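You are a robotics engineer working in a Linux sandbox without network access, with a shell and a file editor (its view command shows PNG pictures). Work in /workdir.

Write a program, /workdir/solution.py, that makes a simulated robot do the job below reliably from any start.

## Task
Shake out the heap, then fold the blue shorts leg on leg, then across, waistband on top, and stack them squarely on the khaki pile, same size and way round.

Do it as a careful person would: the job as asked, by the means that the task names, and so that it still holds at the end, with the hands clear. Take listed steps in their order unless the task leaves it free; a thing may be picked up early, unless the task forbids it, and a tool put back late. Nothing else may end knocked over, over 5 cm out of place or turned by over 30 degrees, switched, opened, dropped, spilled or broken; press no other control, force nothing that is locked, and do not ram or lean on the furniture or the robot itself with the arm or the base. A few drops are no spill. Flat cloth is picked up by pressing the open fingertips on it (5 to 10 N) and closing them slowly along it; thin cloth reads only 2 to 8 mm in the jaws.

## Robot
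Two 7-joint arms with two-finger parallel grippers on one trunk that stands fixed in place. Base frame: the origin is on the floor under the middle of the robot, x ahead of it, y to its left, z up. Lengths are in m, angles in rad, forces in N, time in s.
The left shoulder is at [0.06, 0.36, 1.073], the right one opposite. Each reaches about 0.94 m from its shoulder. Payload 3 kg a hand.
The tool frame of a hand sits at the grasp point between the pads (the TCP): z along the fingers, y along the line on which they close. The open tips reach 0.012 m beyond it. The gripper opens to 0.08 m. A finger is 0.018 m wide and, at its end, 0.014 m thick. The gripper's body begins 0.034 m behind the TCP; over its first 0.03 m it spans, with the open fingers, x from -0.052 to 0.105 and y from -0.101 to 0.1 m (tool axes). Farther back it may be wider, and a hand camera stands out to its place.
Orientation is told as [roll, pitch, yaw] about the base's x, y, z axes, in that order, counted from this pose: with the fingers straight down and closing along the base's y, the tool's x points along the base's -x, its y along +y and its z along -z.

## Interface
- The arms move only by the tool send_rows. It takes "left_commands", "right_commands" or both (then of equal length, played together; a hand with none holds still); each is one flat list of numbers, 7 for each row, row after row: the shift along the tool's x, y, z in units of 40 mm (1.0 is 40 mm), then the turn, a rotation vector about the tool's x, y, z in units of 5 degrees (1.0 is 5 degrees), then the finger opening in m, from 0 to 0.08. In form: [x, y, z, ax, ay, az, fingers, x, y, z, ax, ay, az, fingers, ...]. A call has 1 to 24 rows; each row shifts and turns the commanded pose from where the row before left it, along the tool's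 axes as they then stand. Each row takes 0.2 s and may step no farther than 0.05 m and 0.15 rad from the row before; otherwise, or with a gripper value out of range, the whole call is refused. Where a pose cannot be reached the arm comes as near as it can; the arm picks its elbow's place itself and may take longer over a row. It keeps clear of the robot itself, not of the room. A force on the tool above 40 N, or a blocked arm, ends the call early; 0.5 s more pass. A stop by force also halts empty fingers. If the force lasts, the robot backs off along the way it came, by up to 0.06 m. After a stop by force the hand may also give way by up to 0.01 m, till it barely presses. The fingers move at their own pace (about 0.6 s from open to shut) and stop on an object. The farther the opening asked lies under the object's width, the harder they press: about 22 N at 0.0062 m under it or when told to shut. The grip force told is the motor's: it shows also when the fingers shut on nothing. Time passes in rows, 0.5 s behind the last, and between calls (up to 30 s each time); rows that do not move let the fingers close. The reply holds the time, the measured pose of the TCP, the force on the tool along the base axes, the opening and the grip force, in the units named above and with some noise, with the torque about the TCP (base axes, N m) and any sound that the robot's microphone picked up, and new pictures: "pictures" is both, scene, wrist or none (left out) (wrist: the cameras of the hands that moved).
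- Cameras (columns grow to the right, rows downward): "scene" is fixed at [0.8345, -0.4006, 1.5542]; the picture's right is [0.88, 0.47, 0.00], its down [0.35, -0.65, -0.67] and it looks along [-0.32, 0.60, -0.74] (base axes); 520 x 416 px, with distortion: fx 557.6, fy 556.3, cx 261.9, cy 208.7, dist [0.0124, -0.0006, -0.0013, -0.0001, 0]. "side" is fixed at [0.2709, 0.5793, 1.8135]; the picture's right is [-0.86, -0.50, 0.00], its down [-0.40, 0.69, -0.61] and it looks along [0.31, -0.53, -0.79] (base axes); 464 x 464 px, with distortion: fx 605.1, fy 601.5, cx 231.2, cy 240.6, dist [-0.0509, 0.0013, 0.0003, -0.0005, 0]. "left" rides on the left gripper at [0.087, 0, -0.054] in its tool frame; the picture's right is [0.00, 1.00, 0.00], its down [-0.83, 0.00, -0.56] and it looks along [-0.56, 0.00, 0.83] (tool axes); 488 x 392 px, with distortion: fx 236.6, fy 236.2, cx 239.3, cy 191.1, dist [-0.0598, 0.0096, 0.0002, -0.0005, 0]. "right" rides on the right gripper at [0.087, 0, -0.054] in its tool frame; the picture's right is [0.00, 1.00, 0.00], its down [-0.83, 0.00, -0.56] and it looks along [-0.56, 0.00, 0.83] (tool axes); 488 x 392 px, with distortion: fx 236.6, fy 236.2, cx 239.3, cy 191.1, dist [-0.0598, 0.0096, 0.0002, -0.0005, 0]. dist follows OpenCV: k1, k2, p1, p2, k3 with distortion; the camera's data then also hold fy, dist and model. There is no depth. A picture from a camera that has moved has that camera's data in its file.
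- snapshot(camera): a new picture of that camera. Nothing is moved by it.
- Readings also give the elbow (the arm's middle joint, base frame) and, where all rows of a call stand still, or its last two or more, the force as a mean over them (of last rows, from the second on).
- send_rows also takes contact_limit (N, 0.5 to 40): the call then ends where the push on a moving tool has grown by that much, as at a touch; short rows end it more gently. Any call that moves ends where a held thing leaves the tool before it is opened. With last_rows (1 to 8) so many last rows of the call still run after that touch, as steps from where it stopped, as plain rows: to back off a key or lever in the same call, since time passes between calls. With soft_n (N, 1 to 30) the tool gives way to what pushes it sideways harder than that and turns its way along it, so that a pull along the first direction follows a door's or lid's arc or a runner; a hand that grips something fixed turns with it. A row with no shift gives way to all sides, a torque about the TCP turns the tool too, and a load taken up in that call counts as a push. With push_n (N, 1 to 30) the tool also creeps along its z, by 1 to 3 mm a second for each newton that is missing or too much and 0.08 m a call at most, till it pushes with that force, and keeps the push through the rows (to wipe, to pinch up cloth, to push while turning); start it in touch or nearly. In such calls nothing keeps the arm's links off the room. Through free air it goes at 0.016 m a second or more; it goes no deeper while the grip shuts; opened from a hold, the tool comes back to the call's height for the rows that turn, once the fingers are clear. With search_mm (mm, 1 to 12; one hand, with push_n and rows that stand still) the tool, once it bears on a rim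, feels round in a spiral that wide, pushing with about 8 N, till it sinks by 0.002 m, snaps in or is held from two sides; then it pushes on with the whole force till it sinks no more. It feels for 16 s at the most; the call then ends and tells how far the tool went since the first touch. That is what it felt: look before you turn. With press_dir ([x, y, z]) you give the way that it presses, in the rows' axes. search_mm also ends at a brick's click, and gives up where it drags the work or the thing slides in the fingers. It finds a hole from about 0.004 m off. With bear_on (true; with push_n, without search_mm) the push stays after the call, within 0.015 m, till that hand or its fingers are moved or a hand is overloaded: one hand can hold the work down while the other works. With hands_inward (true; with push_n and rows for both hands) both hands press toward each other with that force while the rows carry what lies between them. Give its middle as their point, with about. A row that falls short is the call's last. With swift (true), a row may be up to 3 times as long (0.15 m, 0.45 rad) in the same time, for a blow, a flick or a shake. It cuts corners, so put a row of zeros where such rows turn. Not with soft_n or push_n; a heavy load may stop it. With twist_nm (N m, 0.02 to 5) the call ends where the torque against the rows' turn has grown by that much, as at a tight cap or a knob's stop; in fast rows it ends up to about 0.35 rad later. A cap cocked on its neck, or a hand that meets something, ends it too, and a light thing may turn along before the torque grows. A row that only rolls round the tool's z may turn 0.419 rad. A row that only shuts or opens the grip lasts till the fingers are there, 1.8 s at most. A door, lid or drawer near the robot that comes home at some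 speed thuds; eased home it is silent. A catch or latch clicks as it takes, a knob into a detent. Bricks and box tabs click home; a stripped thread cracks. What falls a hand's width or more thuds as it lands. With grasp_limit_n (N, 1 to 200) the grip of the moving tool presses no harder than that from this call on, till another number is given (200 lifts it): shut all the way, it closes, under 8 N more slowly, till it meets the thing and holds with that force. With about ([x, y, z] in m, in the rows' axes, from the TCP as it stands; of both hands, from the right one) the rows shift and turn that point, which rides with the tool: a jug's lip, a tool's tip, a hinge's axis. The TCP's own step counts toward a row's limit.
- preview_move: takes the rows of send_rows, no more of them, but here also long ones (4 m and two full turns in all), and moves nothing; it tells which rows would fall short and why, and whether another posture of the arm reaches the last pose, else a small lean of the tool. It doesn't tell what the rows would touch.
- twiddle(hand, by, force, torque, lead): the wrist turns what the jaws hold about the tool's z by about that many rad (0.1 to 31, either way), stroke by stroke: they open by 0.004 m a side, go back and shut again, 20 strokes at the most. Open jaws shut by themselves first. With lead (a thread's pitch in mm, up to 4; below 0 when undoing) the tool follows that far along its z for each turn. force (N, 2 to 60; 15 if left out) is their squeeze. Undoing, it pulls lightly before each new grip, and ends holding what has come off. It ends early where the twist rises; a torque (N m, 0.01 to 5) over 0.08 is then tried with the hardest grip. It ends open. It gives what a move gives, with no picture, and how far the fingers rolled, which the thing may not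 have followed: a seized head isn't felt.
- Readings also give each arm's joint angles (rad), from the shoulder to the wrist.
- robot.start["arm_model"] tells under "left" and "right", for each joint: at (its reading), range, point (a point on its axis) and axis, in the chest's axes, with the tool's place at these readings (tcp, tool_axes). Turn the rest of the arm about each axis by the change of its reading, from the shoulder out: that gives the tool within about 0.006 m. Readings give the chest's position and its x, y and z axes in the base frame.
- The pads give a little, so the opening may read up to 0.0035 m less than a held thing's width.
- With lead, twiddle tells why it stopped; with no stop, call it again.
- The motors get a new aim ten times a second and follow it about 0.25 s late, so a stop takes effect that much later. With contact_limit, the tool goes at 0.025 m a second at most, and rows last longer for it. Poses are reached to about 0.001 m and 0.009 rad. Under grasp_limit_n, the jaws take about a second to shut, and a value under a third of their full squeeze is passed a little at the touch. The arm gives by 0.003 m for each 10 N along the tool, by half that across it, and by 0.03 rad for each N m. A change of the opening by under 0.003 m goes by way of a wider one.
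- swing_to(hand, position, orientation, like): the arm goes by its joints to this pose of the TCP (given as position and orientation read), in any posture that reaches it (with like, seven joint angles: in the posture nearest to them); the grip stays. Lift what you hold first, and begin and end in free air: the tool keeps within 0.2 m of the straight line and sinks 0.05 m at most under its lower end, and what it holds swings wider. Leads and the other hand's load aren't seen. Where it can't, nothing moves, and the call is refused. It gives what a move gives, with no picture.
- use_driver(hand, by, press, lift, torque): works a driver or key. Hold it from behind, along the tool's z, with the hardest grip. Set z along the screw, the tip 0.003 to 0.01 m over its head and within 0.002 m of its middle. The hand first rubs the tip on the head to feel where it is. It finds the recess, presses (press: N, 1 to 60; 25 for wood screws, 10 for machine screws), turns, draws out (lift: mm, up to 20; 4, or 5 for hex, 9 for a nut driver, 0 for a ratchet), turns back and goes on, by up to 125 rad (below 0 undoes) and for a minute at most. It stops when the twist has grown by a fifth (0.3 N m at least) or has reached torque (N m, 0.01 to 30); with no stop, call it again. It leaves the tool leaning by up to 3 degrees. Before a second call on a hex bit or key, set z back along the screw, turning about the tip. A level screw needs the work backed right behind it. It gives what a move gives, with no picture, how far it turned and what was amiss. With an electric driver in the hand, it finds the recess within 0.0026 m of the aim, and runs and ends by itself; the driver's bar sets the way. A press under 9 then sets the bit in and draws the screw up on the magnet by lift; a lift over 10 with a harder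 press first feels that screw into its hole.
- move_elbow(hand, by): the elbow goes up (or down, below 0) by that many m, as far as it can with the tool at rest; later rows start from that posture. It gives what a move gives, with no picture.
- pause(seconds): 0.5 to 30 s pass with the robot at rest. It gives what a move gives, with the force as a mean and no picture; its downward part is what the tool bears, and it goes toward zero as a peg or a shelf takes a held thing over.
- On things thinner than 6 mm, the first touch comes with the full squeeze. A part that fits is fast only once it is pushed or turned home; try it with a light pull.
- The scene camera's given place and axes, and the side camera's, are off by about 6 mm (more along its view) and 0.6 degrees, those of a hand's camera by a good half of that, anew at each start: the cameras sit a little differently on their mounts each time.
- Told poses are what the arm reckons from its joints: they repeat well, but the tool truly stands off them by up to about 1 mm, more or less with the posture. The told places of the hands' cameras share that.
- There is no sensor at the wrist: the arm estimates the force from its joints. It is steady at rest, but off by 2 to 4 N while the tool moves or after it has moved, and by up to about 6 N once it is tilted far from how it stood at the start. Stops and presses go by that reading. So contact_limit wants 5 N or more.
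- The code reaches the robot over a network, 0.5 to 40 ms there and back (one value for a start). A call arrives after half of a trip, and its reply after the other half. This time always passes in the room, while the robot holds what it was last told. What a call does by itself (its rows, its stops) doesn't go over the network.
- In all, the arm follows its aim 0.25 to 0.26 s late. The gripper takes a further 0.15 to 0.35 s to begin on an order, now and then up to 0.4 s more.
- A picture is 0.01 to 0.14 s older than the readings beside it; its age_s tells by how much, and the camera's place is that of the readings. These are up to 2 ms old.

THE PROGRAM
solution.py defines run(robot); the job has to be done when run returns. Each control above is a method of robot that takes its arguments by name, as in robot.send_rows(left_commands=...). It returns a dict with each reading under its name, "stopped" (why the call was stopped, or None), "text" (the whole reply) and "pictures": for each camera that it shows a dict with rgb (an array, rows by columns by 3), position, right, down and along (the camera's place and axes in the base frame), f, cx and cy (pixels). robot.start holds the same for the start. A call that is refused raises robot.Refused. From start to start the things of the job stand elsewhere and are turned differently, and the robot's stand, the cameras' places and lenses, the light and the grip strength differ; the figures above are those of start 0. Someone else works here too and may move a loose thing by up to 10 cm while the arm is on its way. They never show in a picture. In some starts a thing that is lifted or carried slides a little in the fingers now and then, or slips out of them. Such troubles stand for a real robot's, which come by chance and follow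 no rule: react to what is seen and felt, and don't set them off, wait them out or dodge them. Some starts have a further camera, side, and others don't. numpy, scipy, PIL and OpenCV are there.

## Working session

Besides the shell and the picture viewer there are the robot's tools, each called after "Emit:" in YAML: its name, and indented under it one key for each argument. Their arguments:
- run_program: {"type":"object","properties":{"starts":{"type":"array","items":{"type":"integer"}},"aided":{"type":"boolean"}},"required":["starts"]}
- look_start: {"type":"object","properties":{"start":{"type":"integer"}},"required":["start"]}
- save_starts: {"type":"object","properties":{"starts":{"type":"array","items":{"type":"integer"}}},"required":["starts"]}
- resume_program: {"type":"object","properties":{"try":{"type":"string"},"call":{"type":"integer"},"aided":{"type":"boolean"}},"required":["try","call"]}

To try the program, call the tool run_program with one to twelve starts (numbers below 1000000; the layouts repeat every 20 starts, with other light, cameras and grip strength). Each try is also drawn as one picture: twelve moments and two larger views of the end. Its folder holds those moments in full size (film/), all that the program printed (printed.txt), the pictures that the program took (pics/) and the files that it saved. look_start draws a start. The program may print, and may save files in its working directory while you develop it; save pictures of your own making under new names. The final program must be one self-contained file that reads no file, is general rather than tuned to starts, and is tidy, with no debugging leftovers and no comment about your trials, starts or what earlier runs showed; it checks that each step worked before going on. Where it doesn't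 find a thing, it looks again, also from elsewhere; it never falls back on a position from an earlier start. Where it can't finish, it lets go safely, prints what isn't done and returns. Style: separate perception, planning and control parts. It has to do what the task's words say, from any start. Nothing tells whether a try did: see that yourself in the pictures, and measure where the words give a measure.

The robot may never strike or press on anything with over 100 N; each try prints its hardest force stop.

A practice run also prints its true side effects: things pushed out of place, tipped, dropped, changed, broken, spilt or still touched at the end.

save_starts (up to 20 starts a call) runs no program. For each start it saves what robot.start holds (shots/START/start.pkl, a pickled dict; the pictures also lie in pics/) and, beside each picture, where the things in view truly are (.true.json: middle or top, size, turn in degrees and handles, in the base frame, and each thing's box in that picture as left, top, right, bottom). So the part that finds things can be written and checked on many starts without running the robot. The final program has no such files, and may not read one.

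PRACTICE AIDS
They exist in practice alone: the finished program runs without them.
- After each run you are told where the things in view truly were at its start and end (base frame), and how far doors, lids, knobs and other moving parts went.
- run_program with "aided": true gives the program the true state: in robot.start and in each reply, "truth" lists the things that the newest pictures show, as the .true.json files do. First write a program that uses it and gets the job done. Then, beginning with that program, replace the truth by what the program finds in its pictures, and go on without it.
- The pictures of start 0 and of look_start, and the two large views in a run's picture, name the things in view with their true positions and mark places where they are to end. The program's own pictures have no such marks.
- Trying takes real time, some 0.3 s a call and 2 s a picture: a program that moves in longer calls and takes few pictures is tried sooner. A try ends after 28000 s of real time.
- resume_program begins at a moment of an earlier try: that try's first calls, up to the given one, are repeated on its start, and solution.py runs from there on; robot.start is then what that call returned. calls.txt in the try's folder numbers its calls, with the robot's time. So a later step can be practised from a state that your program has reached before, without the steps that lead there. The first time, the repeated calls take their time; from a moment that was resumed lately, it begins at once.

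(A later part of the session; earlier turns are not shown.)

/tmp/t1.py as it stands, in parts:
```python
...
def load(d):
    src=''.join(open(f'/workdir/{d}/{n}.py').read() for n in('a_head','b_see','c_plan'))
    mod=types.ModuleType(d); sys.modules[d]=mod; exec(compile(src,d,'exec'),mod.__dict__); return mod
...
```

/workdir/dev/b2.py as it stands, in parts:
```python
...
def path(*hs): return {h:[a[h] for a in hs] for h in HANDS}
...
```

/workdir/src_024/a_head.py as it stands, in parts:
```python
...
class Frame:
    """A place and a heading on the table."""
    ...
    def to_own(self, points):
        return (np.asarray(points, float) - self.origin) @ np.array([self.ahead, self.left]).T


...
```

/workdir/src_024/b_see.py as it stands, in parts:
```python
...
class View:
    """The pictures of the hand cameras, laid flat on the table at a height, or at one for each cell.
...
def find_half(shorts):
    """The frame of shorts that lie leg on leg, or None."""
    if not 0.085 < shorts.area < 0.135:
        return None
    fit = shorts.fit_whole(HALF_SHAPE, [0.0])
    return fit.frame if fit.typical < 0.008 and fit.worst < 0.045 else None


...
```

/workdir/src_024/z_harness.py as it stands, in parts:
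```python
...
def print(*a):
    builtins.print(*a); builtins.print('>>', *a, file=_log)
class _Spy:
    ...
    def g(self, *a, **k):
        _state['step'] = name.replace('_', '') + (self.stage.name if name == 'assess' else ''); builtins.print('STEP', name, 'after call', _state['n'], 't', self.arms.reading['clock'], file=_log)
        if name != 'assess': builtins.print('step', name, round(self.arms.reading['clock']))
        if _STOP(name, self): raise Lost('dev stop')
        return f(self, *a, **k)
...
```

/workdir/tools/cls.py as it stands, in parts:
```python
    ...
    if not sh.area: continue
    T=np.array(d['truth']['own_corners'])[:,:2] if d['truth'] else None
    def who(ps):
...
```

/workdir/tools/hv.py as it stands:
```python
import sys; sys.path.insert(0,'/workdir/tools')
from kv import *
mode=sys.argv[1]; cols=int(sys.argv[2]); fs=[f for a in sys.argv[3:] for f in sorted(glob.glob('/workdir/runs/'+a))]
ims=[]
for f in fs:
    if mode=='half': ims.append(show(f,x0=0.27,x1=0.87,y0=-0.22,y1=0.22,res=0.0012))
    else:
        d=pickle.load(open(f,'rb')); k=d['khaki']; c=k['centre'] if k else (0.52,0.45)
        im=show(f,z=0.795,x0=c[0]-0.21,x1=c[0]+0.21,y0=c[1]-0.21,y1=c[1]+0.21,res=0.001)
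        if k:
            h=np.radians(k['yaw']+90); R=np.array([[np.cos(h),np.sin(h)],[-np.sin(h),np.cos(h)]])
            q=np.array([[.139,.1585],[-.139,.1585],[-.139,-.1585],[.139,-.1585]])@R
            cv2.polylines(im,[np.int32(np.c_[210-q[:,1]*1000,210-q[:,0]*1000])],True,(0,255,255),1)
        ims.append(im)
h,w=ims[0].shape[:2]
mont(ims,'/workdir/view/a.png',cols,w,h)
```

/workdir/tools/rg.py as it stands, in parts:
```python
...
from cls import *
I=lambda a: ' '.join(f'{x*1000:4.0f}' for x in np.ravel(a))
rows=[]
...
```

```bash
cd /workdir; for r in 024_start68 024_start75 024_start77 023_start55; do echo == $r; sed -n '/STEP move_aside/,$p' runs/$r/log.txt | grep -v '^   q' | cut -c1-210 | head -24; done
```

```text
== 024_start68
STEP move_aside after call 109 t 287.7
#110 send 9r real 3 t 290.9 L[0.6526, 0.5779, 0.9256] g0.0797 F[0.7, 1.1, -2.0] R[0.4185, -0.3404, 1.0991] g0.0799 F[-0.6, -0.3, 1.4]
#111 send 4r real 5 t 292.3 L[0.6528, 0.5783, 0.7861] g0.0598 F[1.2, 1.6, -1.0] R[0.4183, -0.3396, 1.0997] g0.0799 F[1.1, -0.9, 0.3]
#112 send 1r real 8 t 293.8 L[0.6526, 0.5785, 0.766] g0.0598 F[1.6, 3.0, 0.1] R[0.4183, -0.3396, 1.0998] g0.0799 F[0.6, -0.7, 0.1]
   T [[0.532, 0.286, 0.791], [0.472, 0.332, 0.783], [0.606, 0.4, 0.797], [0.633, 0.397, 0.79]] neck [0.653, 0.576, 0.791] open 0.31 top 0.817
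#113 send 3r real 6 t 294.9 L[0.653, 0.5781, 0.7611] g0.0596 F[-4.1, -0.3, 4.8] R[0.4181, -0.3398, 1.0998] g0.0799 F[0.7, -0.2, 0.0]
   T [[0.532, 0.286, 0.791], [0.472, 0.332, 0.783], [0.606, 0.4, 0.796], [0.633, 0.397, 0.79]] neck [0.653, 0.576, 0.786] open 0.31 top 0.817
#114 send 9r real 9 t 296.4 L[0.6526, 0.5782, 0.7611] g0.0398 F[-0.9, 2.3, 0.4] R[0.4182, -0.3397, 1.0997] g0.0799 F[0.9, -0.5, 1.3]
    | stopped in row 3 (left hand): the force on the tool passed its limit at 40 N (the readings are from after the stop); the commanded pose is now the measured one
   T [[0.532, 0.286, 0.791], [0.472, 0.332, 0.783], [0.606, 0.4, 0.796], [0.633, 0.398, 0.79]] neck [0.652, 0.577, 0.786] open 0.31 top 0.817
>> Setback: stopped in row 3 (left hand): the force on the tool passed its limit at 40 N (the readings are from after the stop); the commanded pose is now the measured one.
#115 send 5r real 8 t 299.4 L[0.6538, 0.578, 0.8679] g0.0797 F[-1.2, 0.8, -2.4] R[0.4182, -0.3396, 1.0998] g0.0799 F[1.0, -1.3, 0.9]
   T [[0.532, 0.286, 0.791], [0.472, 0.332, 0.783], [0.606, 0.4, 0.796], [0.633, 0.398, 0.79]] neck [0.652, 0.576, 0.792] open 0.31 top 0.817
STEP assess after call 115 t 299.4
#116 send 9r real 2 t 302.4 L[0.4408, 0.3293, 1.1685] g0.0797 F[1.0, 3.4, -1.1] R[0.4382, -0.0214, 1.1711] g0.0799 F[-1.0, 1.0, 0.1]
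KEEP 13 assessHEAP after call 118
STEP move_aside after call 118 t 302.4
#119 send 9r real 3 t 305.7 L[0.6042, 0.5464, 0.957] g0.0797 F[-0.5, -0.3, -0.3] R[0.4182, -0.3398, 1.1] g0.0799 F[0.2, -0.8, 1.2]
#120 send 4r real 4 t 307.1 L[0.6053, 0.5465, 0.8163] g0.0446 F[0.0, 0.9, 0.5] R[0.4184, -0.3395, 1.0997] g0.0799 F[0.0, -0.6, -0.6]
   T [[0.532, 0.286, 0.791], [0.472, 0.332, 0.783], [0.606, 0.4, 0.797], [0.633, 0.398, 0.79]] neck [0.652, 0.576, 0.792] open 0.31 top 0.817
#121 send 2r real 12 t 308.8 L[0.6055, 0.5467, 0.8] g0.0446 F[-0.2, 2.2, 2.6] R[0.4181, -0.3397, 1.0998] g0.0799 F[-0.5, -0.7, -0.2]
    | stopped in row 2 (left hand): the force on the tool changed by as much as was asked; the commanded pose now lies on the row's line, as far along as the tool got
   T [[0.532, 0.286, 0.791], [0.472, 0.332, 0.783], [0.606, 0.401, 0.797], [0.633, 0.398, 0.79]] neck [0.651, 0.576, 0.791] open 0.31 top 0.816
#122 send 3r real 8 t 309.9 L[0.6051, 0.5467, 0.7996] g0.0446 F[1.3, 1.4, 2.5] R[0.4182, -0.3396, 1.0997] g0.0799 F[-0.4, -0.5, -0.5]
== 024_start75
STEP move_aside after call 98 t 277.2
#99 send 11r real 4 t 281.0 L[0.6936, 0.5403, 0.9243] g0.0798 F[2.1, 0.6, 1.0] R[0.4196, -0.3406, 1.0979] g0.08 F[-0.6, 2.2, -0.6]
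#100 send 4r real 2 t 283.0 L[0.6922, 0.5397, 0.7835] g0.0596 F[1.3, 0.6, 2.0] R[0.4192, -0.3405, 1.0979] g0.08 F[-1.7, 1.7, -0.2]
#101 send 1r real 6 t 284.4 L[0.6925, 0.5399, 0.7637] g0.0596 F[0.7, -0.2, 1.5] R[0.4192, -0.3407, 1.0979] g0.08 F[1.7, 0.9, 0.5]
   T [[0.508, 0.306, 0.79], [0.531, 0.25, 0.79], [0.641, 0.36, 0.802], [0.636, 0.377, 0.804]] neck [0.69, 0.545, 0.792] open 0.32 top 0.819
#102 send 3r real 7 t 285.5 L[0.693, 0.5395, 0.7624] g0.0596 F[-0.4, -0.6, 5.2] R[0.4191, -0.3406, 1.098] g0.08 F[2.4, 1.0, -0.2]
   T [[0.508, 0.306, 0.79], [0.531, 0.25, 0.79], [0.641, 0.36, 0.802], [0.636, 0.377, 0.804]] neck [0.69, 0.545, 0.791] open 0.32 top 0.819
#103 send 9r real 26 t 288.8 L[0.6934, 0.5407, 0.7625] g0.0042 F[3.8, 1.5, 2.0] R[0.4193, -0.3404, 1.0979] g0.08 F[-0.6, 2.0, -0.2]
   T [[0.498, 0.3, 0.789], [0.519, 0.244, 0.789], [0.633, 0.351, 0.801], [0.629, 0.368, 0.804]] neck [0.686, 0.535, 0.792] open 0.32 top 0.819
#104 send 3r real 8 t 289.9 L[0.6934, 0.5407, 0.7625] g0.0042 F[4.0, 1.5, 1.9] R[0.4193, -0.3405, 1.0979] g0.08 F[-0.4, 2.3, -0.3]
#105 send 24r real 9 t 291.0 L[0.6803, 0.5426, 0.8219] g0.0 F[-0.7, 1.1, 0.7] R[0.4183, -0.3391, 1.0967] g0.08 F[-0.6, 3.1, -1.6]
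    | stopped in row 3 (left hand): the held thing left the tool; the commanded pose is now the measured one
   T [[0.492, 0.298, 0.786], [0.514, 0.241, 0.789], [0.626, 0.35, 0.8], [0.622, 0.368, 0.802]] neck [0.675, 0.535, 0.793] open 0.32 top 0.818
#106 send 5r real 6 t 293.8 L[0.6811, 0.5395, 0.9304] g0.0798 F[0.3, -0.2, -0.1] R[0.4188, -0.3406, 1.0975] g0.08 F[0.6, 1.4, -1.0]
STEP assess after call 106 t 293.8
#107 send 11r real 3 t 297.3 L[0.4413, 0.3262, 1.1707] g0.0798 F[1.2, -0.4, 0.5] R[0.4385, -0.0226, 1.1687] g0.08 F[-0.3, 2.4, -0.8]
KEEP 12 assessHEAP after call 109
STEP move_aside after call 109 t 297.3
#110 send 13r real 3 t 301.4 L[0.6342, 0.4994, 0.9578] g0.0798 F[0.8, 0.3, 1.0] R[0.4191, -0.3426, 1.0979] g0.08 F[0.1, 1.5, 0.2]
#111 send 4r real 4 t 302.8 L[0.6346, 0.4993, 0.817] g0.0596 F[0.9, 0.0, 1.0] R[0.419, -0.3424, 1.0979] g0.08 F[-1.6, 0.2, 0.5]
   T [[0.492, 0.298, 0.786], [0.514, 0.241, 0.789], [0.626, 0.35, 0.8], [0.622, 0.368, 0.802]] neck [0.676, 0.536, 0.791] open 0.32 top 0.818
#112 send 2r real 9 t 304.3 L[0.6341, 0.4993, 0.804] g0.0598 F[0.4, -0.3, 2.9] R[0.4188, -0.3424, 1.0979] g0.08 F[-0.4, 0.5, 0.8]
    | stopped in row 1 (left hand): the force on the tool changed by as much as was asked; the commanded pose now lies on the row's line, as far along as the tool got
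   T [[0.492, 0.298, 0.786], [0.514, 0.241, 0.789], [0.626, 0.35, 0.8], [0.622, 0.368, 0.802]] neck [0.676, 0.537, 0.789] open 0.32 top 0.818
== 024_start77
STEP move_aside after call 94 t 218.6
#95 send 11r real 4 t 222.5 L[0.664, 0.5582, 0.9225] g0.08 F[1.2, -0.5, 0.0] R[0.4203, -0.3405, 1.0993] g0.08 F[0.4, 0.2, -0.4]
#96 send 4r real 4 t 223.8 L[0.6641, 0.558, 0.7826] g0.06 F[2.4, 0.3, -2.8] R[0.4204, -0.3406, 1.0993] g0.08 F[0.0, 0.1, -0.3]
#97 send 1r real 12 t 225.1 L[0.6638, 0.5581, 0.7634] g0.06 F[1.2, -0.1, -1.0] R[0.4204, -0.3405, 1.0993] g0.08 F[0.0, 0.0, -0.3]
   T [[0.483, 0.305, 0.783], [0.487, 0.273, 0.795], [0.609, 0.366, 0.799], [0.6, 0.385, 0.797]] neck [0.662, 0.552, 0.789] open 0.32 top 0.816
#98 send 3r real 11 t 226.3 L[0.6645, 0.558, 0.7628] g0.0599 F[-1.5, -0.1, 7.2] R[0.4202, -0.3407, 1.0993] g0.08 F[0.1, -0.1, -0.3]
#99 send 9r real 23 t 228.4 L[0.6627, 0.558, 0.7628] g0.0198 F[2.1, -0.5, -0.1] R[0.4204, -0.3405, 1.0993] g0.08 F[0.0, -0.2, -0.9]
    | stopped in row 5 (left hand): the force on the tool passed its limit at 40 N (the readings are from after the stop); the commanded pose is now the measured one
   T [[0.483, 0.305, 0.783], [0.487, 0.273, 0.795], [0.609, 0.366, 0.799], [0.6, 0.385, 0.797]] neck [0.662, 0.551, 0.789] open 0.32 top 0.816
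>> Setback: stopped in row 5 (left hand): the force on the tool passed its limit at 40 N (the readings are from after the stop); the commanded pose is now the measured one.
#100 send 5r real 15 t 230.7 L[0.6634, 0.5578, 0.8707] g0.0796 F[0.2, -0.8, -0.1] R[0.4204, -0.3405, 1.0993] g0.08 F[-0.4, 0.0, -1.8]
   T [[0.483, 0.305, 0.783], [0.487, 0.273, 0.795], [0.609, 0.366, 0.799], [0.6, 0.385, 0.797]] neck [0.662, 0.55, 0.794] open 0.32 top 0.816
STEP assess after call 100 t 230.7
#101 send 11r real 3 t 233.4 L[0.4401, 0.3308, 1.1702] g0.0796 F[-0.1, 0.7, -1.0] R[0.4395, -0.0199, 1.1692] g0.08 F[-0.3, -0.6, -1.5]
KEEP 12 assessHEAP after call 103
STEP move_aside after call 103 t 233.4
#104 send 11r real 3 t 236.5 L[0.601, 0.5278, 0.9552] g0.0796 F[0.8, 0.0, -0.6] R[0.4203, -0.3405, 1.0993] g0.08 F[-0.8, 1.0, -0.7]
#105 send 4r real 7 t 237.8 L[0.6013, 0.5274, 0.8164] g0.0597 F[0.5, -0.2, -0.2] R[0.4202, -0.3402, 1.0995] g0.08 F[0.7, 0.4, -0.4]
   T [[0.482, 0.305, 0.783], [0.487, 0.273, 0.795], [0.609, 0.366, 0.799], [0.6, 0.385, 0.797]] neck [0.662, 0.55, 0.794] open 0.32 top 0.816
#106 send 2r real 16 t 239.4 L[0.6021, 0.5282, 0.8017] g0.0597 F[3.1, 0.5, 1.4] R[0.4201, -0.3402, 1.0996] g0.08 F[0.9, -0.3, 0.0]
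    | stopped in row 1 (left hand): the force on the tool changed by as much as was asked; the commanded pose now lies on the row's line, as far along as the tool got
   T [[0.483, 0.305, 0.783], [0.487, 0.273, 0.795], [0.609, 0.366, 0.799], [0.6, 0.385, 0.798]] neck [0.662, 0.551, 0.793] open 0.32 top 0.816
#107 send 3r real 12 t 240.6 L[0.6021, 0.528, 0.8008] g0.0597 F[3.3, 0.4, 5.5] R[0.4202, -0.3402, 1.0995] g0.08 F[0.6, -0.3, -0.3]
#108 send 9r real 48 t 244.6 L[0.6024, 0.5268, 0.8013] g0.008 F[1.9, -1.0, 5.5] R[0.4202, -0.3403, 1.0995] g0.08 F[0.2, -0.6, -0.7]
== 023_start55
STEP move_aside after call 106 t 269.2
#107 send 11r real 4 t 272.8 L[0.6988, 0.5344, 0.9217] g0.0794 F[-0.2, 3.3, -0.7] R[0.4229, -0.3399, 1.0986] g0.0799 F[0.0, 0.8, 0.1]
#108 send 4r real 3 t 274.1 L[0.6987, 0.5339, 0.7819] g0.0595 F[-0.4, 1.0, 1.0] R[0.4233, -0.3406, 1.0987] g0.0799 F[0.6, 1.8, 0.1]
#109 send 1r real 10 t 275.8 L[0.6985, 0.5343, 0.7623] g0.0595 F[-1.6, 2.4, -0.7] R[0.4232, -0.3404, 1.0988] g0.0799 F[0.2, 2.3, -0.6]
    | stopped in row 1 (left hand): the force on the tool changed by as much as was asked; the commanded pose now lies on the row's line, as far along as the tool got
   T [[0.52, 0.295, 0.787], [0.548, 0.281, 0.782], [0.65, 0.367, 0.781], [0.633, 0.377, 0.794]] neck [0.688, 0.529, 0.794] open 0.31 top 0.821
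#110 send 8r real 14 t 277.1 L[0.6989, 0.5349, 0.7624] g0.0533 F[-3.0, 1.3, 1.3] R[0.4232, -0.3404, 1.0987] g0.0799 F[-1.6, 0.1, -1.1]
    | stopped in row 3 (left hand): the force on the tool passed its limit at 40 N (the readings are from after the stop); the commanded pose is now the measured one
   T [[0.52, 0.294, 0.787], [0.547, 0.281, 0.782], [0.65, 0.366, 0.781], [0.632, 0.376, 0.794]] neck [0.689, 0.529, 0.795] open 0.31 top 0.821
#111 send 2r real 21 t 279.4 L[0.6996, 0.5341, 0.7626] g0.0158 F[-1.6, 2.5, 1.3] R[0.4232, -0.3405, 1.0988] g0.0799 F[-1.9, 0.5, -0.3]
   T [[0.512, 0.291, 0.787], [0.539, 0.276, 0.782], [0.646, 0.356, 0.781], [0.629, 0.367, 0.794]] neck [0.694, 0.516, 0.795] open 0.31 top 0.821
#112 send 3r real 10 t 280.5 L[0.6996, 0.5341, 0.7626] g0.0158 F[-0.9, 2.8, 1.5] R[0.4232, -0.3405, 1.0988] g0.0799 F[-1.8, 0.2, -0.1]
#113 send 24r real 14 t 281.8 L[0.6775, 0.5351, 0.8675] g0.0 F[-2.5, 0.6, 2.6] R[0.4211, -0.3401, 1.0998] g0.0799 F[-2.9, 1.3, 0.4]
    | stopped in row 4 (left hand): the held thing left the tool; the commanded pose is now the measured one
   T [[0.488, 0.284, 0.784], [0.51, 0.264, 0.783], [0.61, 0.348, 0.792], [0.586, 0.356, 0.798]] neck [0.664, 0.505, 0.805] open 0.3 top 0.825
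#114 send 5r real 4 t 284.6 L[0.6791, 0.5337, 0.9706] g0.0799 F[-0.2, 1.9, -2.1] R[0.4235, -0.3404, 1.099] g0.0799 F[-0.5, -0.1, -1.4]
   T [[0.488, 0.284, 0.784], [0.511, 0.264, 0.783], [0.61, 0.348, 0.792], [0.586, 0.356, 0.798]] neck [0.664, 0.505, 0.805] open 0.3 top 0.825
STEP assess after call 114 t 284.6
#115 send 11r real 4 t 288.1 L[0.443, 0.3283, 1.1673] g0.0799 F[-0.4, 1.7, -1.1] R[0.4441, -0.0215, 1.1696] g0.0799 F[-0.7, 1.0, -0.5]
KEEP 14 assessHEAP after call 117
STEP move_aside after call 117 t 288.1
#118 send 13r real 3 t 291.4 L[0.6482, 0.4998, 0.9519] g0.0799 F[-0.8, 1.4, -0.9] R[0.4229, -0.3422, 1.0986] g0.0799 F[1.3, -0.1, -0.7]
#119 send 4r real 4 t 292.7 L[0.6471, 0.4987, 0.8126] g0.0451 F[-0.1, -0.2, 0.7] R[0.4235, -0.3416, 1.0988] g0.0799 F[-1.0, -0.2, 0.2]
   T [[0.488, 0.284, 0.784], [0.51, 0.264, 0.783], [0.61, 0.348, 0.792], [0.586, 0.356, 0.798]] neck [0.664, 0.505, 0.803] open 0.3 top 0.825
```

```bash
cd /workdir; python tools/hv.py pack 4 '024_start68/k*checkstack*' '024_start75/k*checkstack*' '024_start77/k*checkstack*' '023_start55/k*checkstack*' '024_start72/k*checkstack*' '024_start71/k*checkstack*' '024_start66/k*checkstack*' '024_start70/k*checkstack*'
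```

```text
(no output)
```

View /workdir/view/a.png

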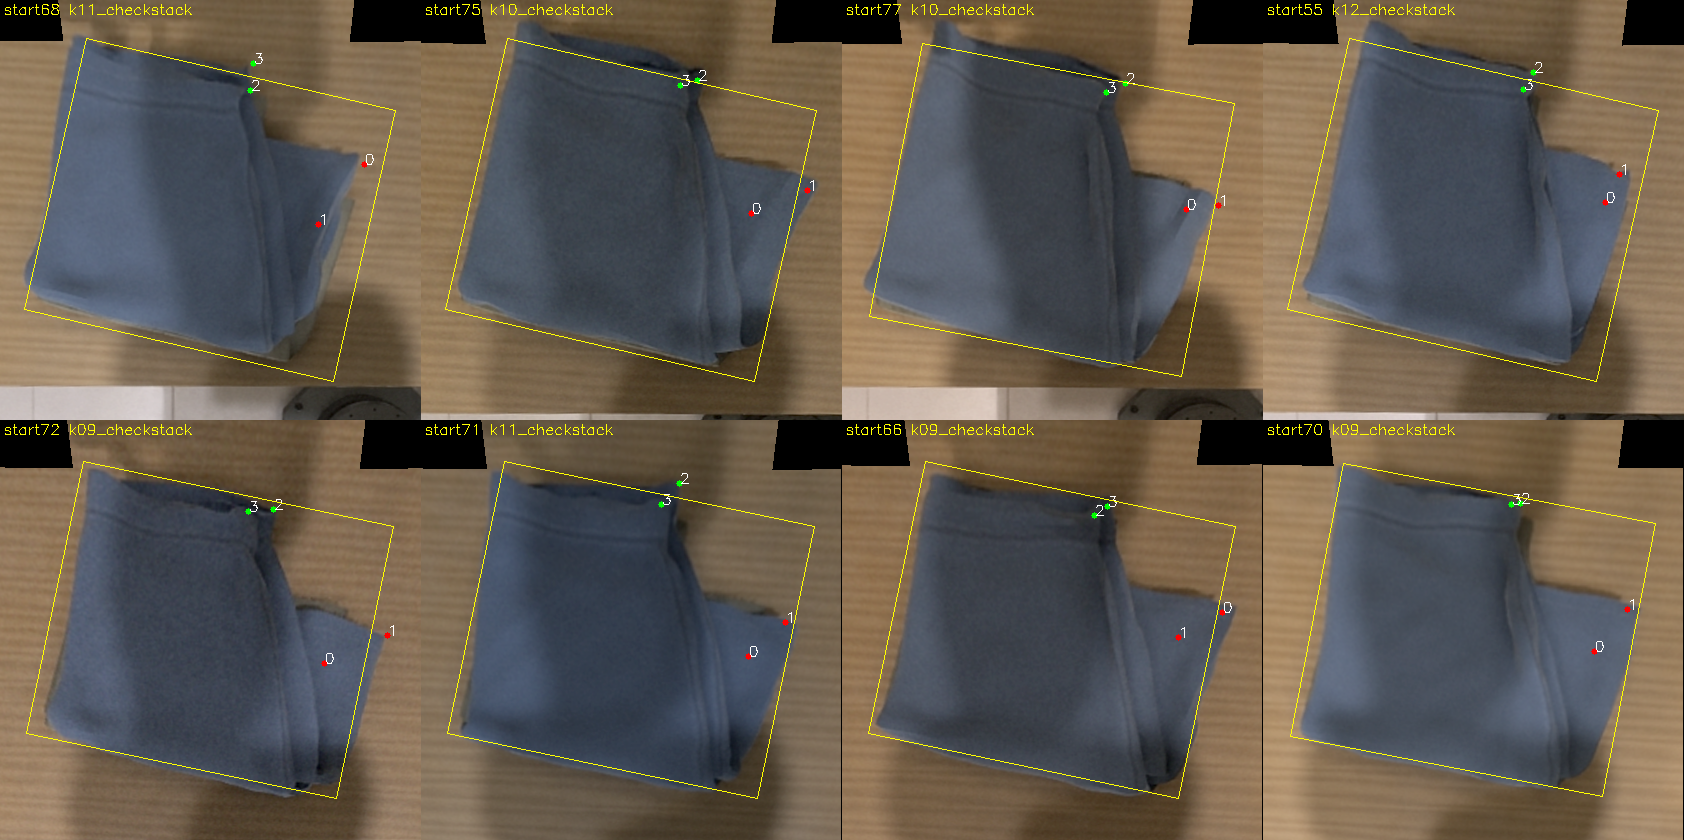

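```bash
cd /workdir; cat > tools/hc.py <<'EOF'
import sys,re; sys.path.insert(0,'/workdir/tools')
from cls import *
I=lambda a: ' '.join(f'{x*1000:4.0f}' for x in np.ravel(a))
D=[]
for r in [r for a in sys.argv[1:] for r in sorted(glob.glob('/workdir/runs/'+a))]:
    cs=sorted(glob.glob(r+'/k*checkstack*'))
    if not cs: continue
    cs=cs[0]; n=int(cs.split('/')[-1][1:3])
    d=pickle.load(open(sorted(glob.glob(r+f'/k*assessHALF*'))[0],'rb')); sh=s.View(list(d['pics'].values())).shorts; H=s.find_half(sh); t=d['truth']
    own=H.to_own(np.array(t['own_corners'])[:,:2]); z=np.array(t['own_corners'])[:,2]
    f=pickle.load(open(sorted(g for g in glob.glob(r+f'/k*assessFLAT*') if g<cs.replace('checkstack','z'))[-1],'rb')); o=np.array(f['truth']['own_corners'])
    top=0 if o[0,1]>o[1,1] else 1; tw=2 if o[2,1]>o[3,1] else 3
    e=pickle.load(open(cs,'rb')); k=e['khaki']; P=s.Frame(np.array(k['centre'][:2]),np.radians(k['yaw']+90)); p=P.to_own(np.array(e['truth']['own_corners'])[:,:2])
    row=np.r_[own[top]-own[1-top],own[tw]-own[5-tw],p[top]-p[1-top],p[tw]-p[5-tw]]; D.append(row)
    print(r[-11:],'half hem',I(row[:2]),'waist',I(row[2:4]),'| pack hem',I(row[4:6]),'waist',I(row[6:]),'| bottom hem',I(own[1-top]),'z',I(z-0.75))
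print(I(np.mean(D,0)),I(np.std(D,0)))
EOF
python tools/hc.py '023_*'; python tools/hc.py '024_*'; python tools/hv.py half 4 '024_start6[6-9]/k*assessHALF*' '024_start7[0-3]/k*assessHALF*' >/dev/null; ls runs/024_start66
```

```text
023_start54 half hem   35   57 waist   -3   11 | pack hem  -51   31 waist   23    5 | bottom hem -449 -308 z    3   18    9   27
023_start55 half hem   35   33 waist  -12   18 | pack hem  -30    7 waist  -19    6 | bottom hem -458 -296 z   29   11    8   19
023_start56 half hem   26   21 waist   15   -1 | pack hem  -25   12 waist    0   -9 | bottom hem -457 -298 z   33   -7   14   15
023_start57 half hem   43    2 waist   -2  -17 | pack hem  -40  -27 waist    4  -15 | bottom hem -459 -289 z    1   33   19   20
023_start58 half hem   40   41 waist    0    3 | pack hem  -29   45 waist   -4   -4 | bottom hem -465 -306 z   30    8   17   24
023_start59 half hem   32   13 waist  -10    8 | pack hem  -39   -6 waist   -7    1 | bottom hem -462 -290 z   -6   29   23   15
023_start60 half hem   25   14 waist  -20    2 | pack hem  -43    0 waist    0   17 | bottom hem -456 -281 z    1   26   12   28
023_start61 half hem   20   12 waist  -12    4 | pack hem  -38   17 waist  -13    5 | bottom hem -461 -310 z   20    7   16   14
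023_start62 half hem   33   15 waist  -12  -11 | pack hem  -37    5 waist  -17  -27 | bottom hem -456 -307 z    6   27   20   17
023_start63 half hem   34    4 waist   -5   -8 | pack hem  -52   36 waist   -7  -15 | bottom hem -466 -285 z  -20   25   27   19
023_start64 half hem   31   -1 waist    6  -28 | pack hem  -51   18 waist   -5  -30 | bottom hem -455 -279 z    1   35   21   16
023_start65 half hem   25   15 waist   -9  -12 | pack hem  -49   16 waist  -11  -15 | bottom hem -458 -295 z   -6   31   15   16
  32   19   -5   -3  -40   13   -5   -7    6   16    9   12    9   19   11   14
024_start66 half hem   48   55 waist    3   22 | pack hem  -34   38 waist  -12   11 | bottom hem -471 -302 z   12   26   37   14
024_start67 half hem   26   41 waist   18   33 | pack hem  -28   32 waist   -1   25 | bottom hem -464 -297 z   -3   27   31   21
024_start68 half hem   30   45 waist  -20    7 | pack hem  -69   31 waist  -27   -3 | bottom hem -459 -298 z    2   33   20   14
024_start69 half hem   22   33 waist   -2    8 | pack hem  -15   44 waist    3    8 | bottom hem -458 -297 z    5   40   33   24
024_start70 half hem   21   16 waist    5   13 | pack hem  -48   24 waist   -3    9 | bottom hem -453 -288 z   27   10   14   28
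024_start71 half hem   26   34 waist  -14   24 | pack hem  -41   29 waist  -24   13 | bottom hem -455 -286 z   23   13   18   25
024_start72 half hem   31   50 waist    5   41 | pack hem  -40   56 waist   -7   24 | bottom hem -456 -315 z   23    6   16   25
024_start73 half hem    6   10 waist   -1   -2 | pack hem  -27   36 waist   -3    4 | bottom hem -457 -288 z    3   28   21    7
024_start75 half hem   16   43 waist   -0   25 | pack hem  -35   49 waist   -9   15 | bottom hem -458 -303 z   20    1   19   20
024_start76 half hem   44   46 waist   18   32 | pack hem  -39   30 waist   -5   23 | bottom hem -470 -308 z   28    6   24   17
024_start77 half hem   12   39 waist   -1   24 | pack hem  -10   31 waist  -12   17 | bottom hem -455 -301 z   23    4   14   13
  26   37    1   21  -35   36   -9   13   12   13   11   12   15    9    9    8
calls.txt
film
film.png
k01_assessHEAP.pkl
k02_shakeout.pkl
k03_shakeout.pkl
k04_assessLAID.pkl
k05_assessFLAT.pkl
k06_assessFLAT.pkl
k07_assessHALF.pkl
k08_assessHALF.pkl
k09_checkstack.pkl
k10_returnpile.pkl
log.txt
pics
printed.txt
solution.py
```

```bash
cd /workdir; grep -v '^   q' runs/024_start74/log.txt | grep -v '^   T' | cut -c1-190 | sed -n '/STEP pick_up/,$p' | tail -62
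```

```text
KEEP 5 assessLAID after call 44
STEP spread_by_waistband after call 44 t 105.2
#45 send 9r real 8 t 108.5 L[0.4321, 0.2924, 0.7677] g0.0499 F[-0.3, -2.0, 6.8] R[0.3908, 0.001, 0.7655] g0.0499 F[1.7, -1.7, 3.0]
#46 send 3r real 10 t 109.6 L[0.4319, 0.2925, 0.7678] g0.0499 F[-0.1, -2.2, 5.8] R[0.3906, 0.0011, 0.7652] g0.0501 F[1.4, -3.7, 2.7]
#47 send 9r real 113 t 123.6 L[0.4317, 0.2926, 0.7676] g0.0025 F[-0.9, -0.8, 4.3] R[0.3896, 0.0018, 0.7652] g0.0066 F[-1.4, -1.0, 2.8]
#48 send 2r real 21 t 125.8 L[0.4308, 0.2931, 0.8863] g0.0025 F[0.3, -1.4, -0.9] R[0.3902, 0.0006, 0.8831] g0.0059 F[0.5, 1.8, -0.5]
#49 send 5r real 16 t 127.3 L[0.4221, 0.2824, 1.2704] g0.0023 F[1.7, -0.1, -2.5] R[0.4215, -0.0126, 1.2689] g0.0056 F[0.6, -0.1, -0.2]
#50 send 1r real 9 t 128.7 L[0.4221, 0.2933, 1.2699] g0.0023 F[0.1, -2.1, -0.3] R[0.4212, -0.0239, 1.2696] g0.0055 F[2.1, 0.6, -2.7]
    | stopped in row 1 (left hand): the force on the tool changed by as much as was asked; the commanded pose now lies on the row's line, as far along as the tool got
#51 send 16r real 52 t 134.4 L[0.4209, 0.2885, 1.2689] g0.0023 F[0.6, -2.3, 0.0] R[0.4216, -0.0211, 1.2672] g0.0039 F[2.0, -0.9, -5.2]
#52 send 19r real 43 t 139.0 L[0.7581, 0.2957, 0.7737] g0.0023 F[-0.9, -0.9, 3.2] R[0.7594, -0.0147, 0.7752] g0.0039 F[-0.9, 0.4, 1.2]
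#53 send 5r real 21 t 142.1 L[0.7709, 0.2958, 0.8821] g0.08 F[2.0, 0.3, 0.4] R[0.7718, -0.0147, 0.883] g0.08 F[1.0, -0.4, -1.2]
STEP assess after call 53 t 142.1
#54 send 7r real 4 t 145.4 L[0.4401, 0.3316, 1.1711] g0.08 F[2.0, -1.2, 0.4] R[0.4391, -0.0195, 1.169] g0.08 F[3.1, -2.1, -1.3]
KEEP 6 assessFLAT after call 56
STEP pick_up after call 56 t 145.4
#57 swin 0r real 5 t 151.2 L[0.46, 0.3007, 1.1202] g0.08 F[2.3, -2.0, 0.2] R[0.4394, -0.02, 1.1695] g0.08 F[0.1, -0.5, -1.9]
#58 send 5r real 3 t 153.4 L[0.421, 0.598, 1.1001] g0.08 F[-0.4, -1.0, 1.5] R[0.3396, -0.0796, 0.9246] g0.08 F[2.5, -1.1, -1.7]
#59 send 4r real 1 t 154.8 L[0.421, 0.5983, 1.1006] g0.08 F[0.3, -0.4, 0.5] R[0.3403, -0.0803, 0.7846] g0.0601 F[-0.7, -2.4, -1.5]
#60 send 1r real 9 t 156.5 L[0.421, 0.5982, 1.1005] g0.08 F[1.1, -0.8, 0.4] R[0.3401, -0.0803, 0.7652] g0.0601 F[1.0, 0.5, 0.9]
    | stopped in row 1 (right hand): the force on the tool changed by as much as was asked; the commanded pose now lies on the row's line, as far along as the tool got
#61 send 3r real 9 t 157.6 L[0.4209, 0.5981, 1.1006] g0.08 F[1.4, -0.5, 0.4] R[0.3401, -0.0801, 0.7647] g0.0599 F[1.3, -2.0, 7.4]
#62 send 9r real 93 t 171.0 L[0.421, 0.5981, 1.1006] g0.08 F[2.0, -0.2, 0.2] R[0.3404, -0.0796, 0.7649] g0.0035 F[1.1, 0.4, 4.0]
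STEP shake_out after call 62 t 171.0
#63 send 11r real 32 t 174.6 L[0.4204, 0.5991, 1.1005] g0.08 F[1.4, -0.1, 0.8] R[0.4193, 0.2428, 1.5186] g0.0032 F[-0.3, -1.4, -2.3]
#64 send 4r real 20 t 177.2 L[0.4206, 0.5986, 1.1004] g0.08 F[-0.4, -1.9, 0.1] R[0.4199, 0.2433, 1.5178] g0.0032 F[0.4, -0.8, -4.4]
#65 send 15r real 30 t 181.5 L[0.4199, 0.3634, 1.0506] g0.08 F[1.9, -1.4, -1.8] R[0.4996, -0.1679, 1.1107] g0.0032 F[0.8, 0.5, -3.5]
KEEP 7 shakeout after call 66
#67 send 8r real 15 t 183.8 L[0.3964, 0.2478, 0.7686] g0.0601 F[-0.4, -0.8, 3.5] R[0.4997, -0.1678, 1.1106] g0.0032 F[0.8, 0.6, -2.7]
#68 send 3r real 7 t 184.9 L[0.3962, 0.2477, 0.7668] g0.0601 F[0.0, 0.0, 4.9] R[0.4996, -0.1678, 1.1106] g0.0032 F[-0.7, 0.8, -2.2]
#69 send 9r real 87 t 198.4 L[0.3962, 0.2474, 0.7674] g0.004 F[-0.5, -0.8, 2.5] R[0.4996, -0.1678, 1.1105] g0.0032 F[-0.3, 0.6, -1.1]
#70 send 7r real 30 t 201.3 L[0.4186, 0.3985, 1.2719] g0.004 F[0.2, -1.3, -1.9] R[0.4198, -0.1281, 1.2707] g0.0032 F[2.0, -1.0, -4.8]
#71 send 9r real 43 t 204.9 L[0.4196, 0.408, 1.2729] g0.004 F[0.9, -0.2, -0.8] R[0.4194, -0.1385, 1.2705] g0.0032 F[1.0, 0.8, -2.8]
#72 send 24r real 58 t 211.1 L[0.736, 0.4234, 0.8223] g0.0042 F[1.3, -1.7, -1.6] R[0.7357, -0.1291, 0.8206] g0.0034 F[0.0, 0.7, 0.1]
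#73 send 2r real 20 t 212.7 L[0.789, 0.4235, 0.7787] g0.0042 F[0.1, 1.0, 2.7] R[0.7894, -0.1287, 0.777] g0.0034 F[-0.2, -0.6, -2.1]
#74 send 5r real 46 t 219.6 L[0.8017, 0.4231, 0.8864] g0.08 F[0.7, 0.6, -0.1] R[0.8014, -0.1286, 0.884] g0.08 F[0.7, 0.0, -1.5]
STEP assess after call 74 t 219.6
#75 send 7r real 2 t 221.6 L[0.4387, 0.3304, 1.1721] g0.08 F[1.1, -1.0, 1.8] R[0.4394, -0.0185, 1.1701] g0.08 F[0.8, -1.3, 0.2]
KEEP 8 assessLAID after call 77
STEP spread_by_hems after call 77 t 221.6
#78 send 10r real 7 t 225.2 L[0.3829, 0.3577, 0.7696] g0.0601 F[1.9, -1.1, 4.5] R[0.7989, -0.1391, 0.7685] g0.0601 F[0.9, -1.0, -2.5]
#79 send 3r real 10 t 226.4 L[0.3827, 0.3581, 0.7689] g0.0601 F[1.3, -0.4, 3.2] R[0.7994, -0.139, 0.7636] g0.0601 F[-2.3, 0.0, 5.9]
#80 send 9r real 63 t 234.5 L[0.3827, 0.3584, 0.7693] g0.0 F[1.2, -0.7, 1.2] R[0.7999, -0.1383, 0.7637] g0.0038 F[-0.1, 0.6, 4.7]
>> Setback: the left hand holds no cloth.
#81 send 5r real 50 t 242.4 L[0.3955, 0.3581, 0.8768] g0.08 F[0.1, -0.3, 0.3] R[0.798, -0.1394, 0.8662] g0.08 F[1.7, -0.3, -1.3]
STEP assess after call 81 t 242.4
#82 send 7r real 3 t 244.4 L[0.4405, 0.3295, 1.1718] g0.08 F[0.9, -0.3, 2.4] R[0.4369, -0.0209, 1.164] g0.08 F[1.1, 0.4, -1.1]
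KEEP 9 assessLAID after call 84
STEP spread_by_hems after call 84 t 244.4
#85 send 10r real 7 t 248.4 L[0.3834, 0.3549, 0.7695] g0.0601 F[1.9, -1.2, 1.9] R[0.7975, -0.1323, 0.7643] g0.0601 F[0.7, 1.8, -1.4]
#86 send 3r real 7 t 249.6 L[0.3835, 0.3554, 0.7672] g0.0601 F[1.7, -1.8, 2.4] R[0.7984, -0.1323, 0.7637] g0.0602 F[-1.0, -2.6, 6.2]
#87 send 9r real 58 t 258.5 L[0.3837, 0.3548, 0.767] g0.0003 F[0.7, -1.7, 1.9] R[0.7979, -0.1321, 0.7637] g0.0036 F[-0.7, 0.0, 5.0]
>> Setback: the left hand holds no cloth.
#88 send 5r real 18 t 262.9 L[0.3946, 0.3546, 0.8748] g0.0796 F[0.4, 0.3, 1.1] R[0.7972, -0.1339, 0.8663] g0.08 F[-0.5, -1.1, -2.3]
STEP assess after call 88 t 262.9
#89 send 7r real 2 t 265.1 L[0.4386, 0.3294, 1.172] g0.0796 F[-0.2, -1.3, -0.7] R[0.4372, -0.0216, 1.1649] g0.08 F[0.2, 0.1, -1.2]
KEEP 10 assessLAID after call 91
STEP pick_up after call 91 t 265.1
>> Giving up: dev stop.
STEP return_pile after call 91 t 265.1
#92 send 5r real 2 t 267.3 L[0.4186, 0.5993, 1.1021] g0.0796 F[1.6, -0.2, 2.3] R[0.4181, -0.3408, 1.0952] g0.08 F[1.6, 0.2, -1.2]
>> Not done: the shorts do not lie neatly folded on the khaki pile.
```

```bash
cd /workdir; cat > tools/pz.py <<'EOF'
import sys,glob,re,numpy as np
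for r in [r for a in sys.argv[1:] for r in sorted(glob.glob('/workdir/runs/'+a))]:
    step=None; L=[]
    for l in open(r+'/log.txt'):
        if l.startswith('STEP'): step=l.split()[1]
        m=re.match(r'#(\d+) send (\d+)r.* L(\[.*?\]) g([\d.]+) F(\[.*?\]) R(\[.*?\]) g([\d.]+) F(\[.*?\])',l)
        if m: L.append((step,int(m[1]),int(m[2]),*[eval(x) for x in m.groups()[2:]]))
    for a,b,c in zip(L,L[1:],L[2:]):
        if b[2]==3 and c[2]==9:
            for h,o in (('L',3),('R',6)):
                if b[o][2]<0.81 and b[o+1]>0.02 and c[o+1]<b[o+1]-0.003:
                    print(r[-2:],b[0].ljust(20),b[1],h,np.round(b[o][:2],2),f'z {a[o][2]:.4f} {b[o][2]:.4f} {c[o][2]:.4f}  Fz {a[o+2][2]:5.1f} {b[o+2][2]:5.1f} {c[o+2][2]:5.1f} gap {c[o+1]}')
EOF
python tools/pz.py '024_*' > /tmp/pz.txt; wc -l /tmp/pz.txt; awk '{ if ($NF<0.0025 || $NF>0.015) print }' /tmp/pz.txt; echo; sort -k2,2 /tmp/pz.txt | awk 'NR%4==0'
```

```text
149 /tmp/pz.txt
68 fold_legs            80 L [0.71 0.36] z 0.7674 0.7633 0.7637  Fz  -0.3   9.5   2.3 gap 0.0023
68 move_aside           113 L [0.65 0.58] z 0.7660 0.7611 0.7611  Fz   0.1   4.8   0.4 gap 0.0398
71 fold_legs            75 L [0.7  0.35] z 0.7670 0.7648 0.7648  Fz   1.0   5.2   3.4 gap 0.0024
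72 fold_legs            59 L [0.7  0.34] z 0.7679 0.7651 0.7655  Fz  -0.1   7.7   6.4 gap 0.0023
73 shake_out            14 L [0.49 0.18] z 0.7685 0.7653 0.7653  Fz   0.5   2.9   3.5 gap 0.0024
74 shake_out            14 L [0.47 0.17] z 0.7688 0.7671 0.7669  Fz   2.8   3.2   3.7 gap 0.0022
74 spread_by_hems       79 L [0.38 0.36] z 0.7696 0.7689 0.7693  Fz   4.5   3.2   1.2 gap 0.0
74 spread_by_hems       86 L [0.38 0.36] z 0.7695 0.7672 0.7670  Fz   1.9   2.4   1.9 gap 0.0003
76 fold_across          78 L [0.54 0.11] z 0.7680 0.7673 0.7683  Fz   3.4   7.6   3.5 gap 0.0248
76 fold_across          78 R [ 0.53 -0.08] z 0.7689 0.7678 0.7689  Fz   0.8   8.5   3.2 gap 0.0251
77 fold_across          83 L [0.53 0.11] z 0.7680 0.7677 0.7683  Fz   4.8   8.9   2.1 gap 0.0249
77 fold_across          83 R [ 0.52 -0.09] z 0.7694 0.7670 0.7679  Fz   0.3  10.0   3.2 gap 0.0239
77 move_aside           98 L [0.66 0.56] z 0.7634 0.7628 0.7628  Fz  -1.0   7.2  -0.1 gap 0.0198

67 fold_across          91 R [ 0.53 -0.1 ] z 0.7693 0.7678 0.7690  Fz   3.7   5.8  -0.5 gap 0.0127
69 fold_across          80 R [ 0.53 -0.09] z 0.7692 0.7677 0.7689  Fz   0.8  10.3   9.3 gap 0.008
71 fold_across          96 R [ 0.51 -0.08] z 0.7697 0.7684 0.7692  Fz   3.2   7.1   6.9 gap 0.0077
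73 fold_across          92 R [ 0.52 -0.08] z 0.7696 0.7688 0.7696  Fz   4.1   7.2   3.3 gap 0.0112
76 fold_across          78 R [ 0.53 -0.08] z 0.7689 0.7678 0.7689  Fz   0.8   8.5   3.2 gap 0.0251
66 fold_legs            60 R [0.34 0.38] z 0.7659 0.7656 0.7658  Fz   2.8   5.0   3.3 gap 0.0037
68 fold_legs            80 R [0.35 0.42] z 0.7674 0.7669 0.7670  Fz   3.6   6.5   4.8 gap 0.0031
70 fold_legs            59 R [0.35 0.43] z 0.7681 0.7671 0.7671  Fz   1.1   4.6   4.0 gap 0.0025
72 fold_legs            59 R [0.34 0.43] z 0.7667 0.7665 0.7664  Fz   1.6   5.9   4.6 gap 0.005
75 fold_legs            69 R [0.35 0.41] z 0.7673 0.7648 0.7650  Fz  -1.8   6.8   1.5 gap 0.0027
77 fold_legs            64 R [0.35 0.43] z 0.7666 0.7662 0.7661  Fz   1.2   5.6   6.2 gap 0.003
75 move_aside           113 L [0.63 0.5 ] z 0.8040 0.8032 0.8023  Fz   2.9   5.2   3.4 gap 0.0042
67 pick_up              7 R [0.53 0.02] z 0.7661 0.7651 0.7651  Fz   2.0   5.7   4.4 gap 0.0077
70 pick_up              7 L [0.58 0.21] z 0.7671 0.7661 0.7661  Fz   1.4   6.4   3.8 gap 0.0083
74 pick_up              61 R [ 0.34 -0.08] z 0.7652 0.7647 0.7649  Fz   0.9   7.4   4.0 gap 0.0035
77 pick_up              7 L [0.58 0.22] z 0.7660 0.7654 0.7646  Fz   2.8   5.3   4.1 gap 0.0063
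67 shake_out            22 R [0.47 0.01] z 0.7676 0.7655 0.7659  Fz   0.9   5.4   6.0 gap 0.0077
69 shake_out            14 L [0.47 0.16] z 0.7684 0.7651 0.7652  Fz   0.9   4.2   2.4 gap 0.0035
71 shake_out            14 R [0.38 0.15] z 0.7695 0.7646 0.7646  Fz   0.0   4.8   6.6 gap 0.0038
72 shake_out            14 R [0.47 0.1 ] z 0.7682 0.7642 0.7641  Fz  -0.7   5.5   6.1 gap 0.0079
74 shake_out            14 L [0.47 0.17] z 0.7688 0.7671 0.7669  Fz   2.8   3.2   3.7 gap 0.0022
75 shake_out            22 L [0.5  0.22] z 0.7685 0.7671 0.7668  Fz   2.8   5.8   5.3 gap 0.004
77 shake_out            14 R [0.38 0.15] z 0.7696 0.7641 0.7644  Fz  -1.8   9.4   8.8 gap 0.0036
67 spread_by_hems       33 L [0.79 0.43] z 0.7659 0.7618 0.7621  Fz   0.3   6.0   4.7 gap 0.0087
69 spread_by_hems       33 L [0.81 0.43] z 0.7672 0.7631 0.7622  Fz  -0.2   3.8   0.2 gap 0.0037
72 spread_by_hems       33 L [0.38 0.35] z 0.7686 0.7652 0.7652  Fz   0.5   1.3   3.8 gap 0.0039
74 spread_by_hems       33 L [0.77 0.42] z 0.7670 0.7643 0.7646  Fz   2.6   3.3   2.6 gap 0.0103
74 spread_by_hems       86 L [0.38 0.36] z 0.7695 0.7672 0.7670  Fz   1.9   2.4   1.9 gap 0.0003
76 spread_by_hems       33 L [0.43 0.37] z 0.7675 0.7645 0.7650  Fz   1.2   3.9   3.9 gap 0.0038
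66 spread_by_waistband  45 L [0.75 0.3 ] z 0.7658 0.7642 0.7648  Fz   0.2   6.2   7.3 gap 0.008
67 spread_by_waistband  59 L [0.77 0.3 ] z 0.7659 0.7645 0.7653  Fz   1.8   4.9   5.0 gap 0.0074
69 spread_by_waistband  45 L [0.39 0.31] z 0.7655 0.7646 0.7647  Fz   0.4   5.1   7.2 gap 0.009
71 spread_by_waistband  49 L [0.58 0.36] z 0.7662 0.7648 0.7654  Fz   1.8   5.8   1.5 gap 0.0077
72 spread_by_waistband  45 L [0.38 0.28] z 0.7664 0.7655 0.7656  Fz   1.3   6.2   6.5 gap 0.008
73 spread_by_waistband  59 L [0.78 0.3 ] z 0.7677 0.7650 0.7660  Fz   0.1   8.2   2.7 gap 0.008
75 spread_by_waistband  55 L [0.37 0.28] z 0.7683 0.7663 0.7661  Fz   1.4   2.1   3.6 gap 0.0032
77 spread_by_waistband  49 L [0.39 0.31] z 0.7661 0.7650 0.7651  Fz  -0.1   6.8  10.3 gap 0.004
```

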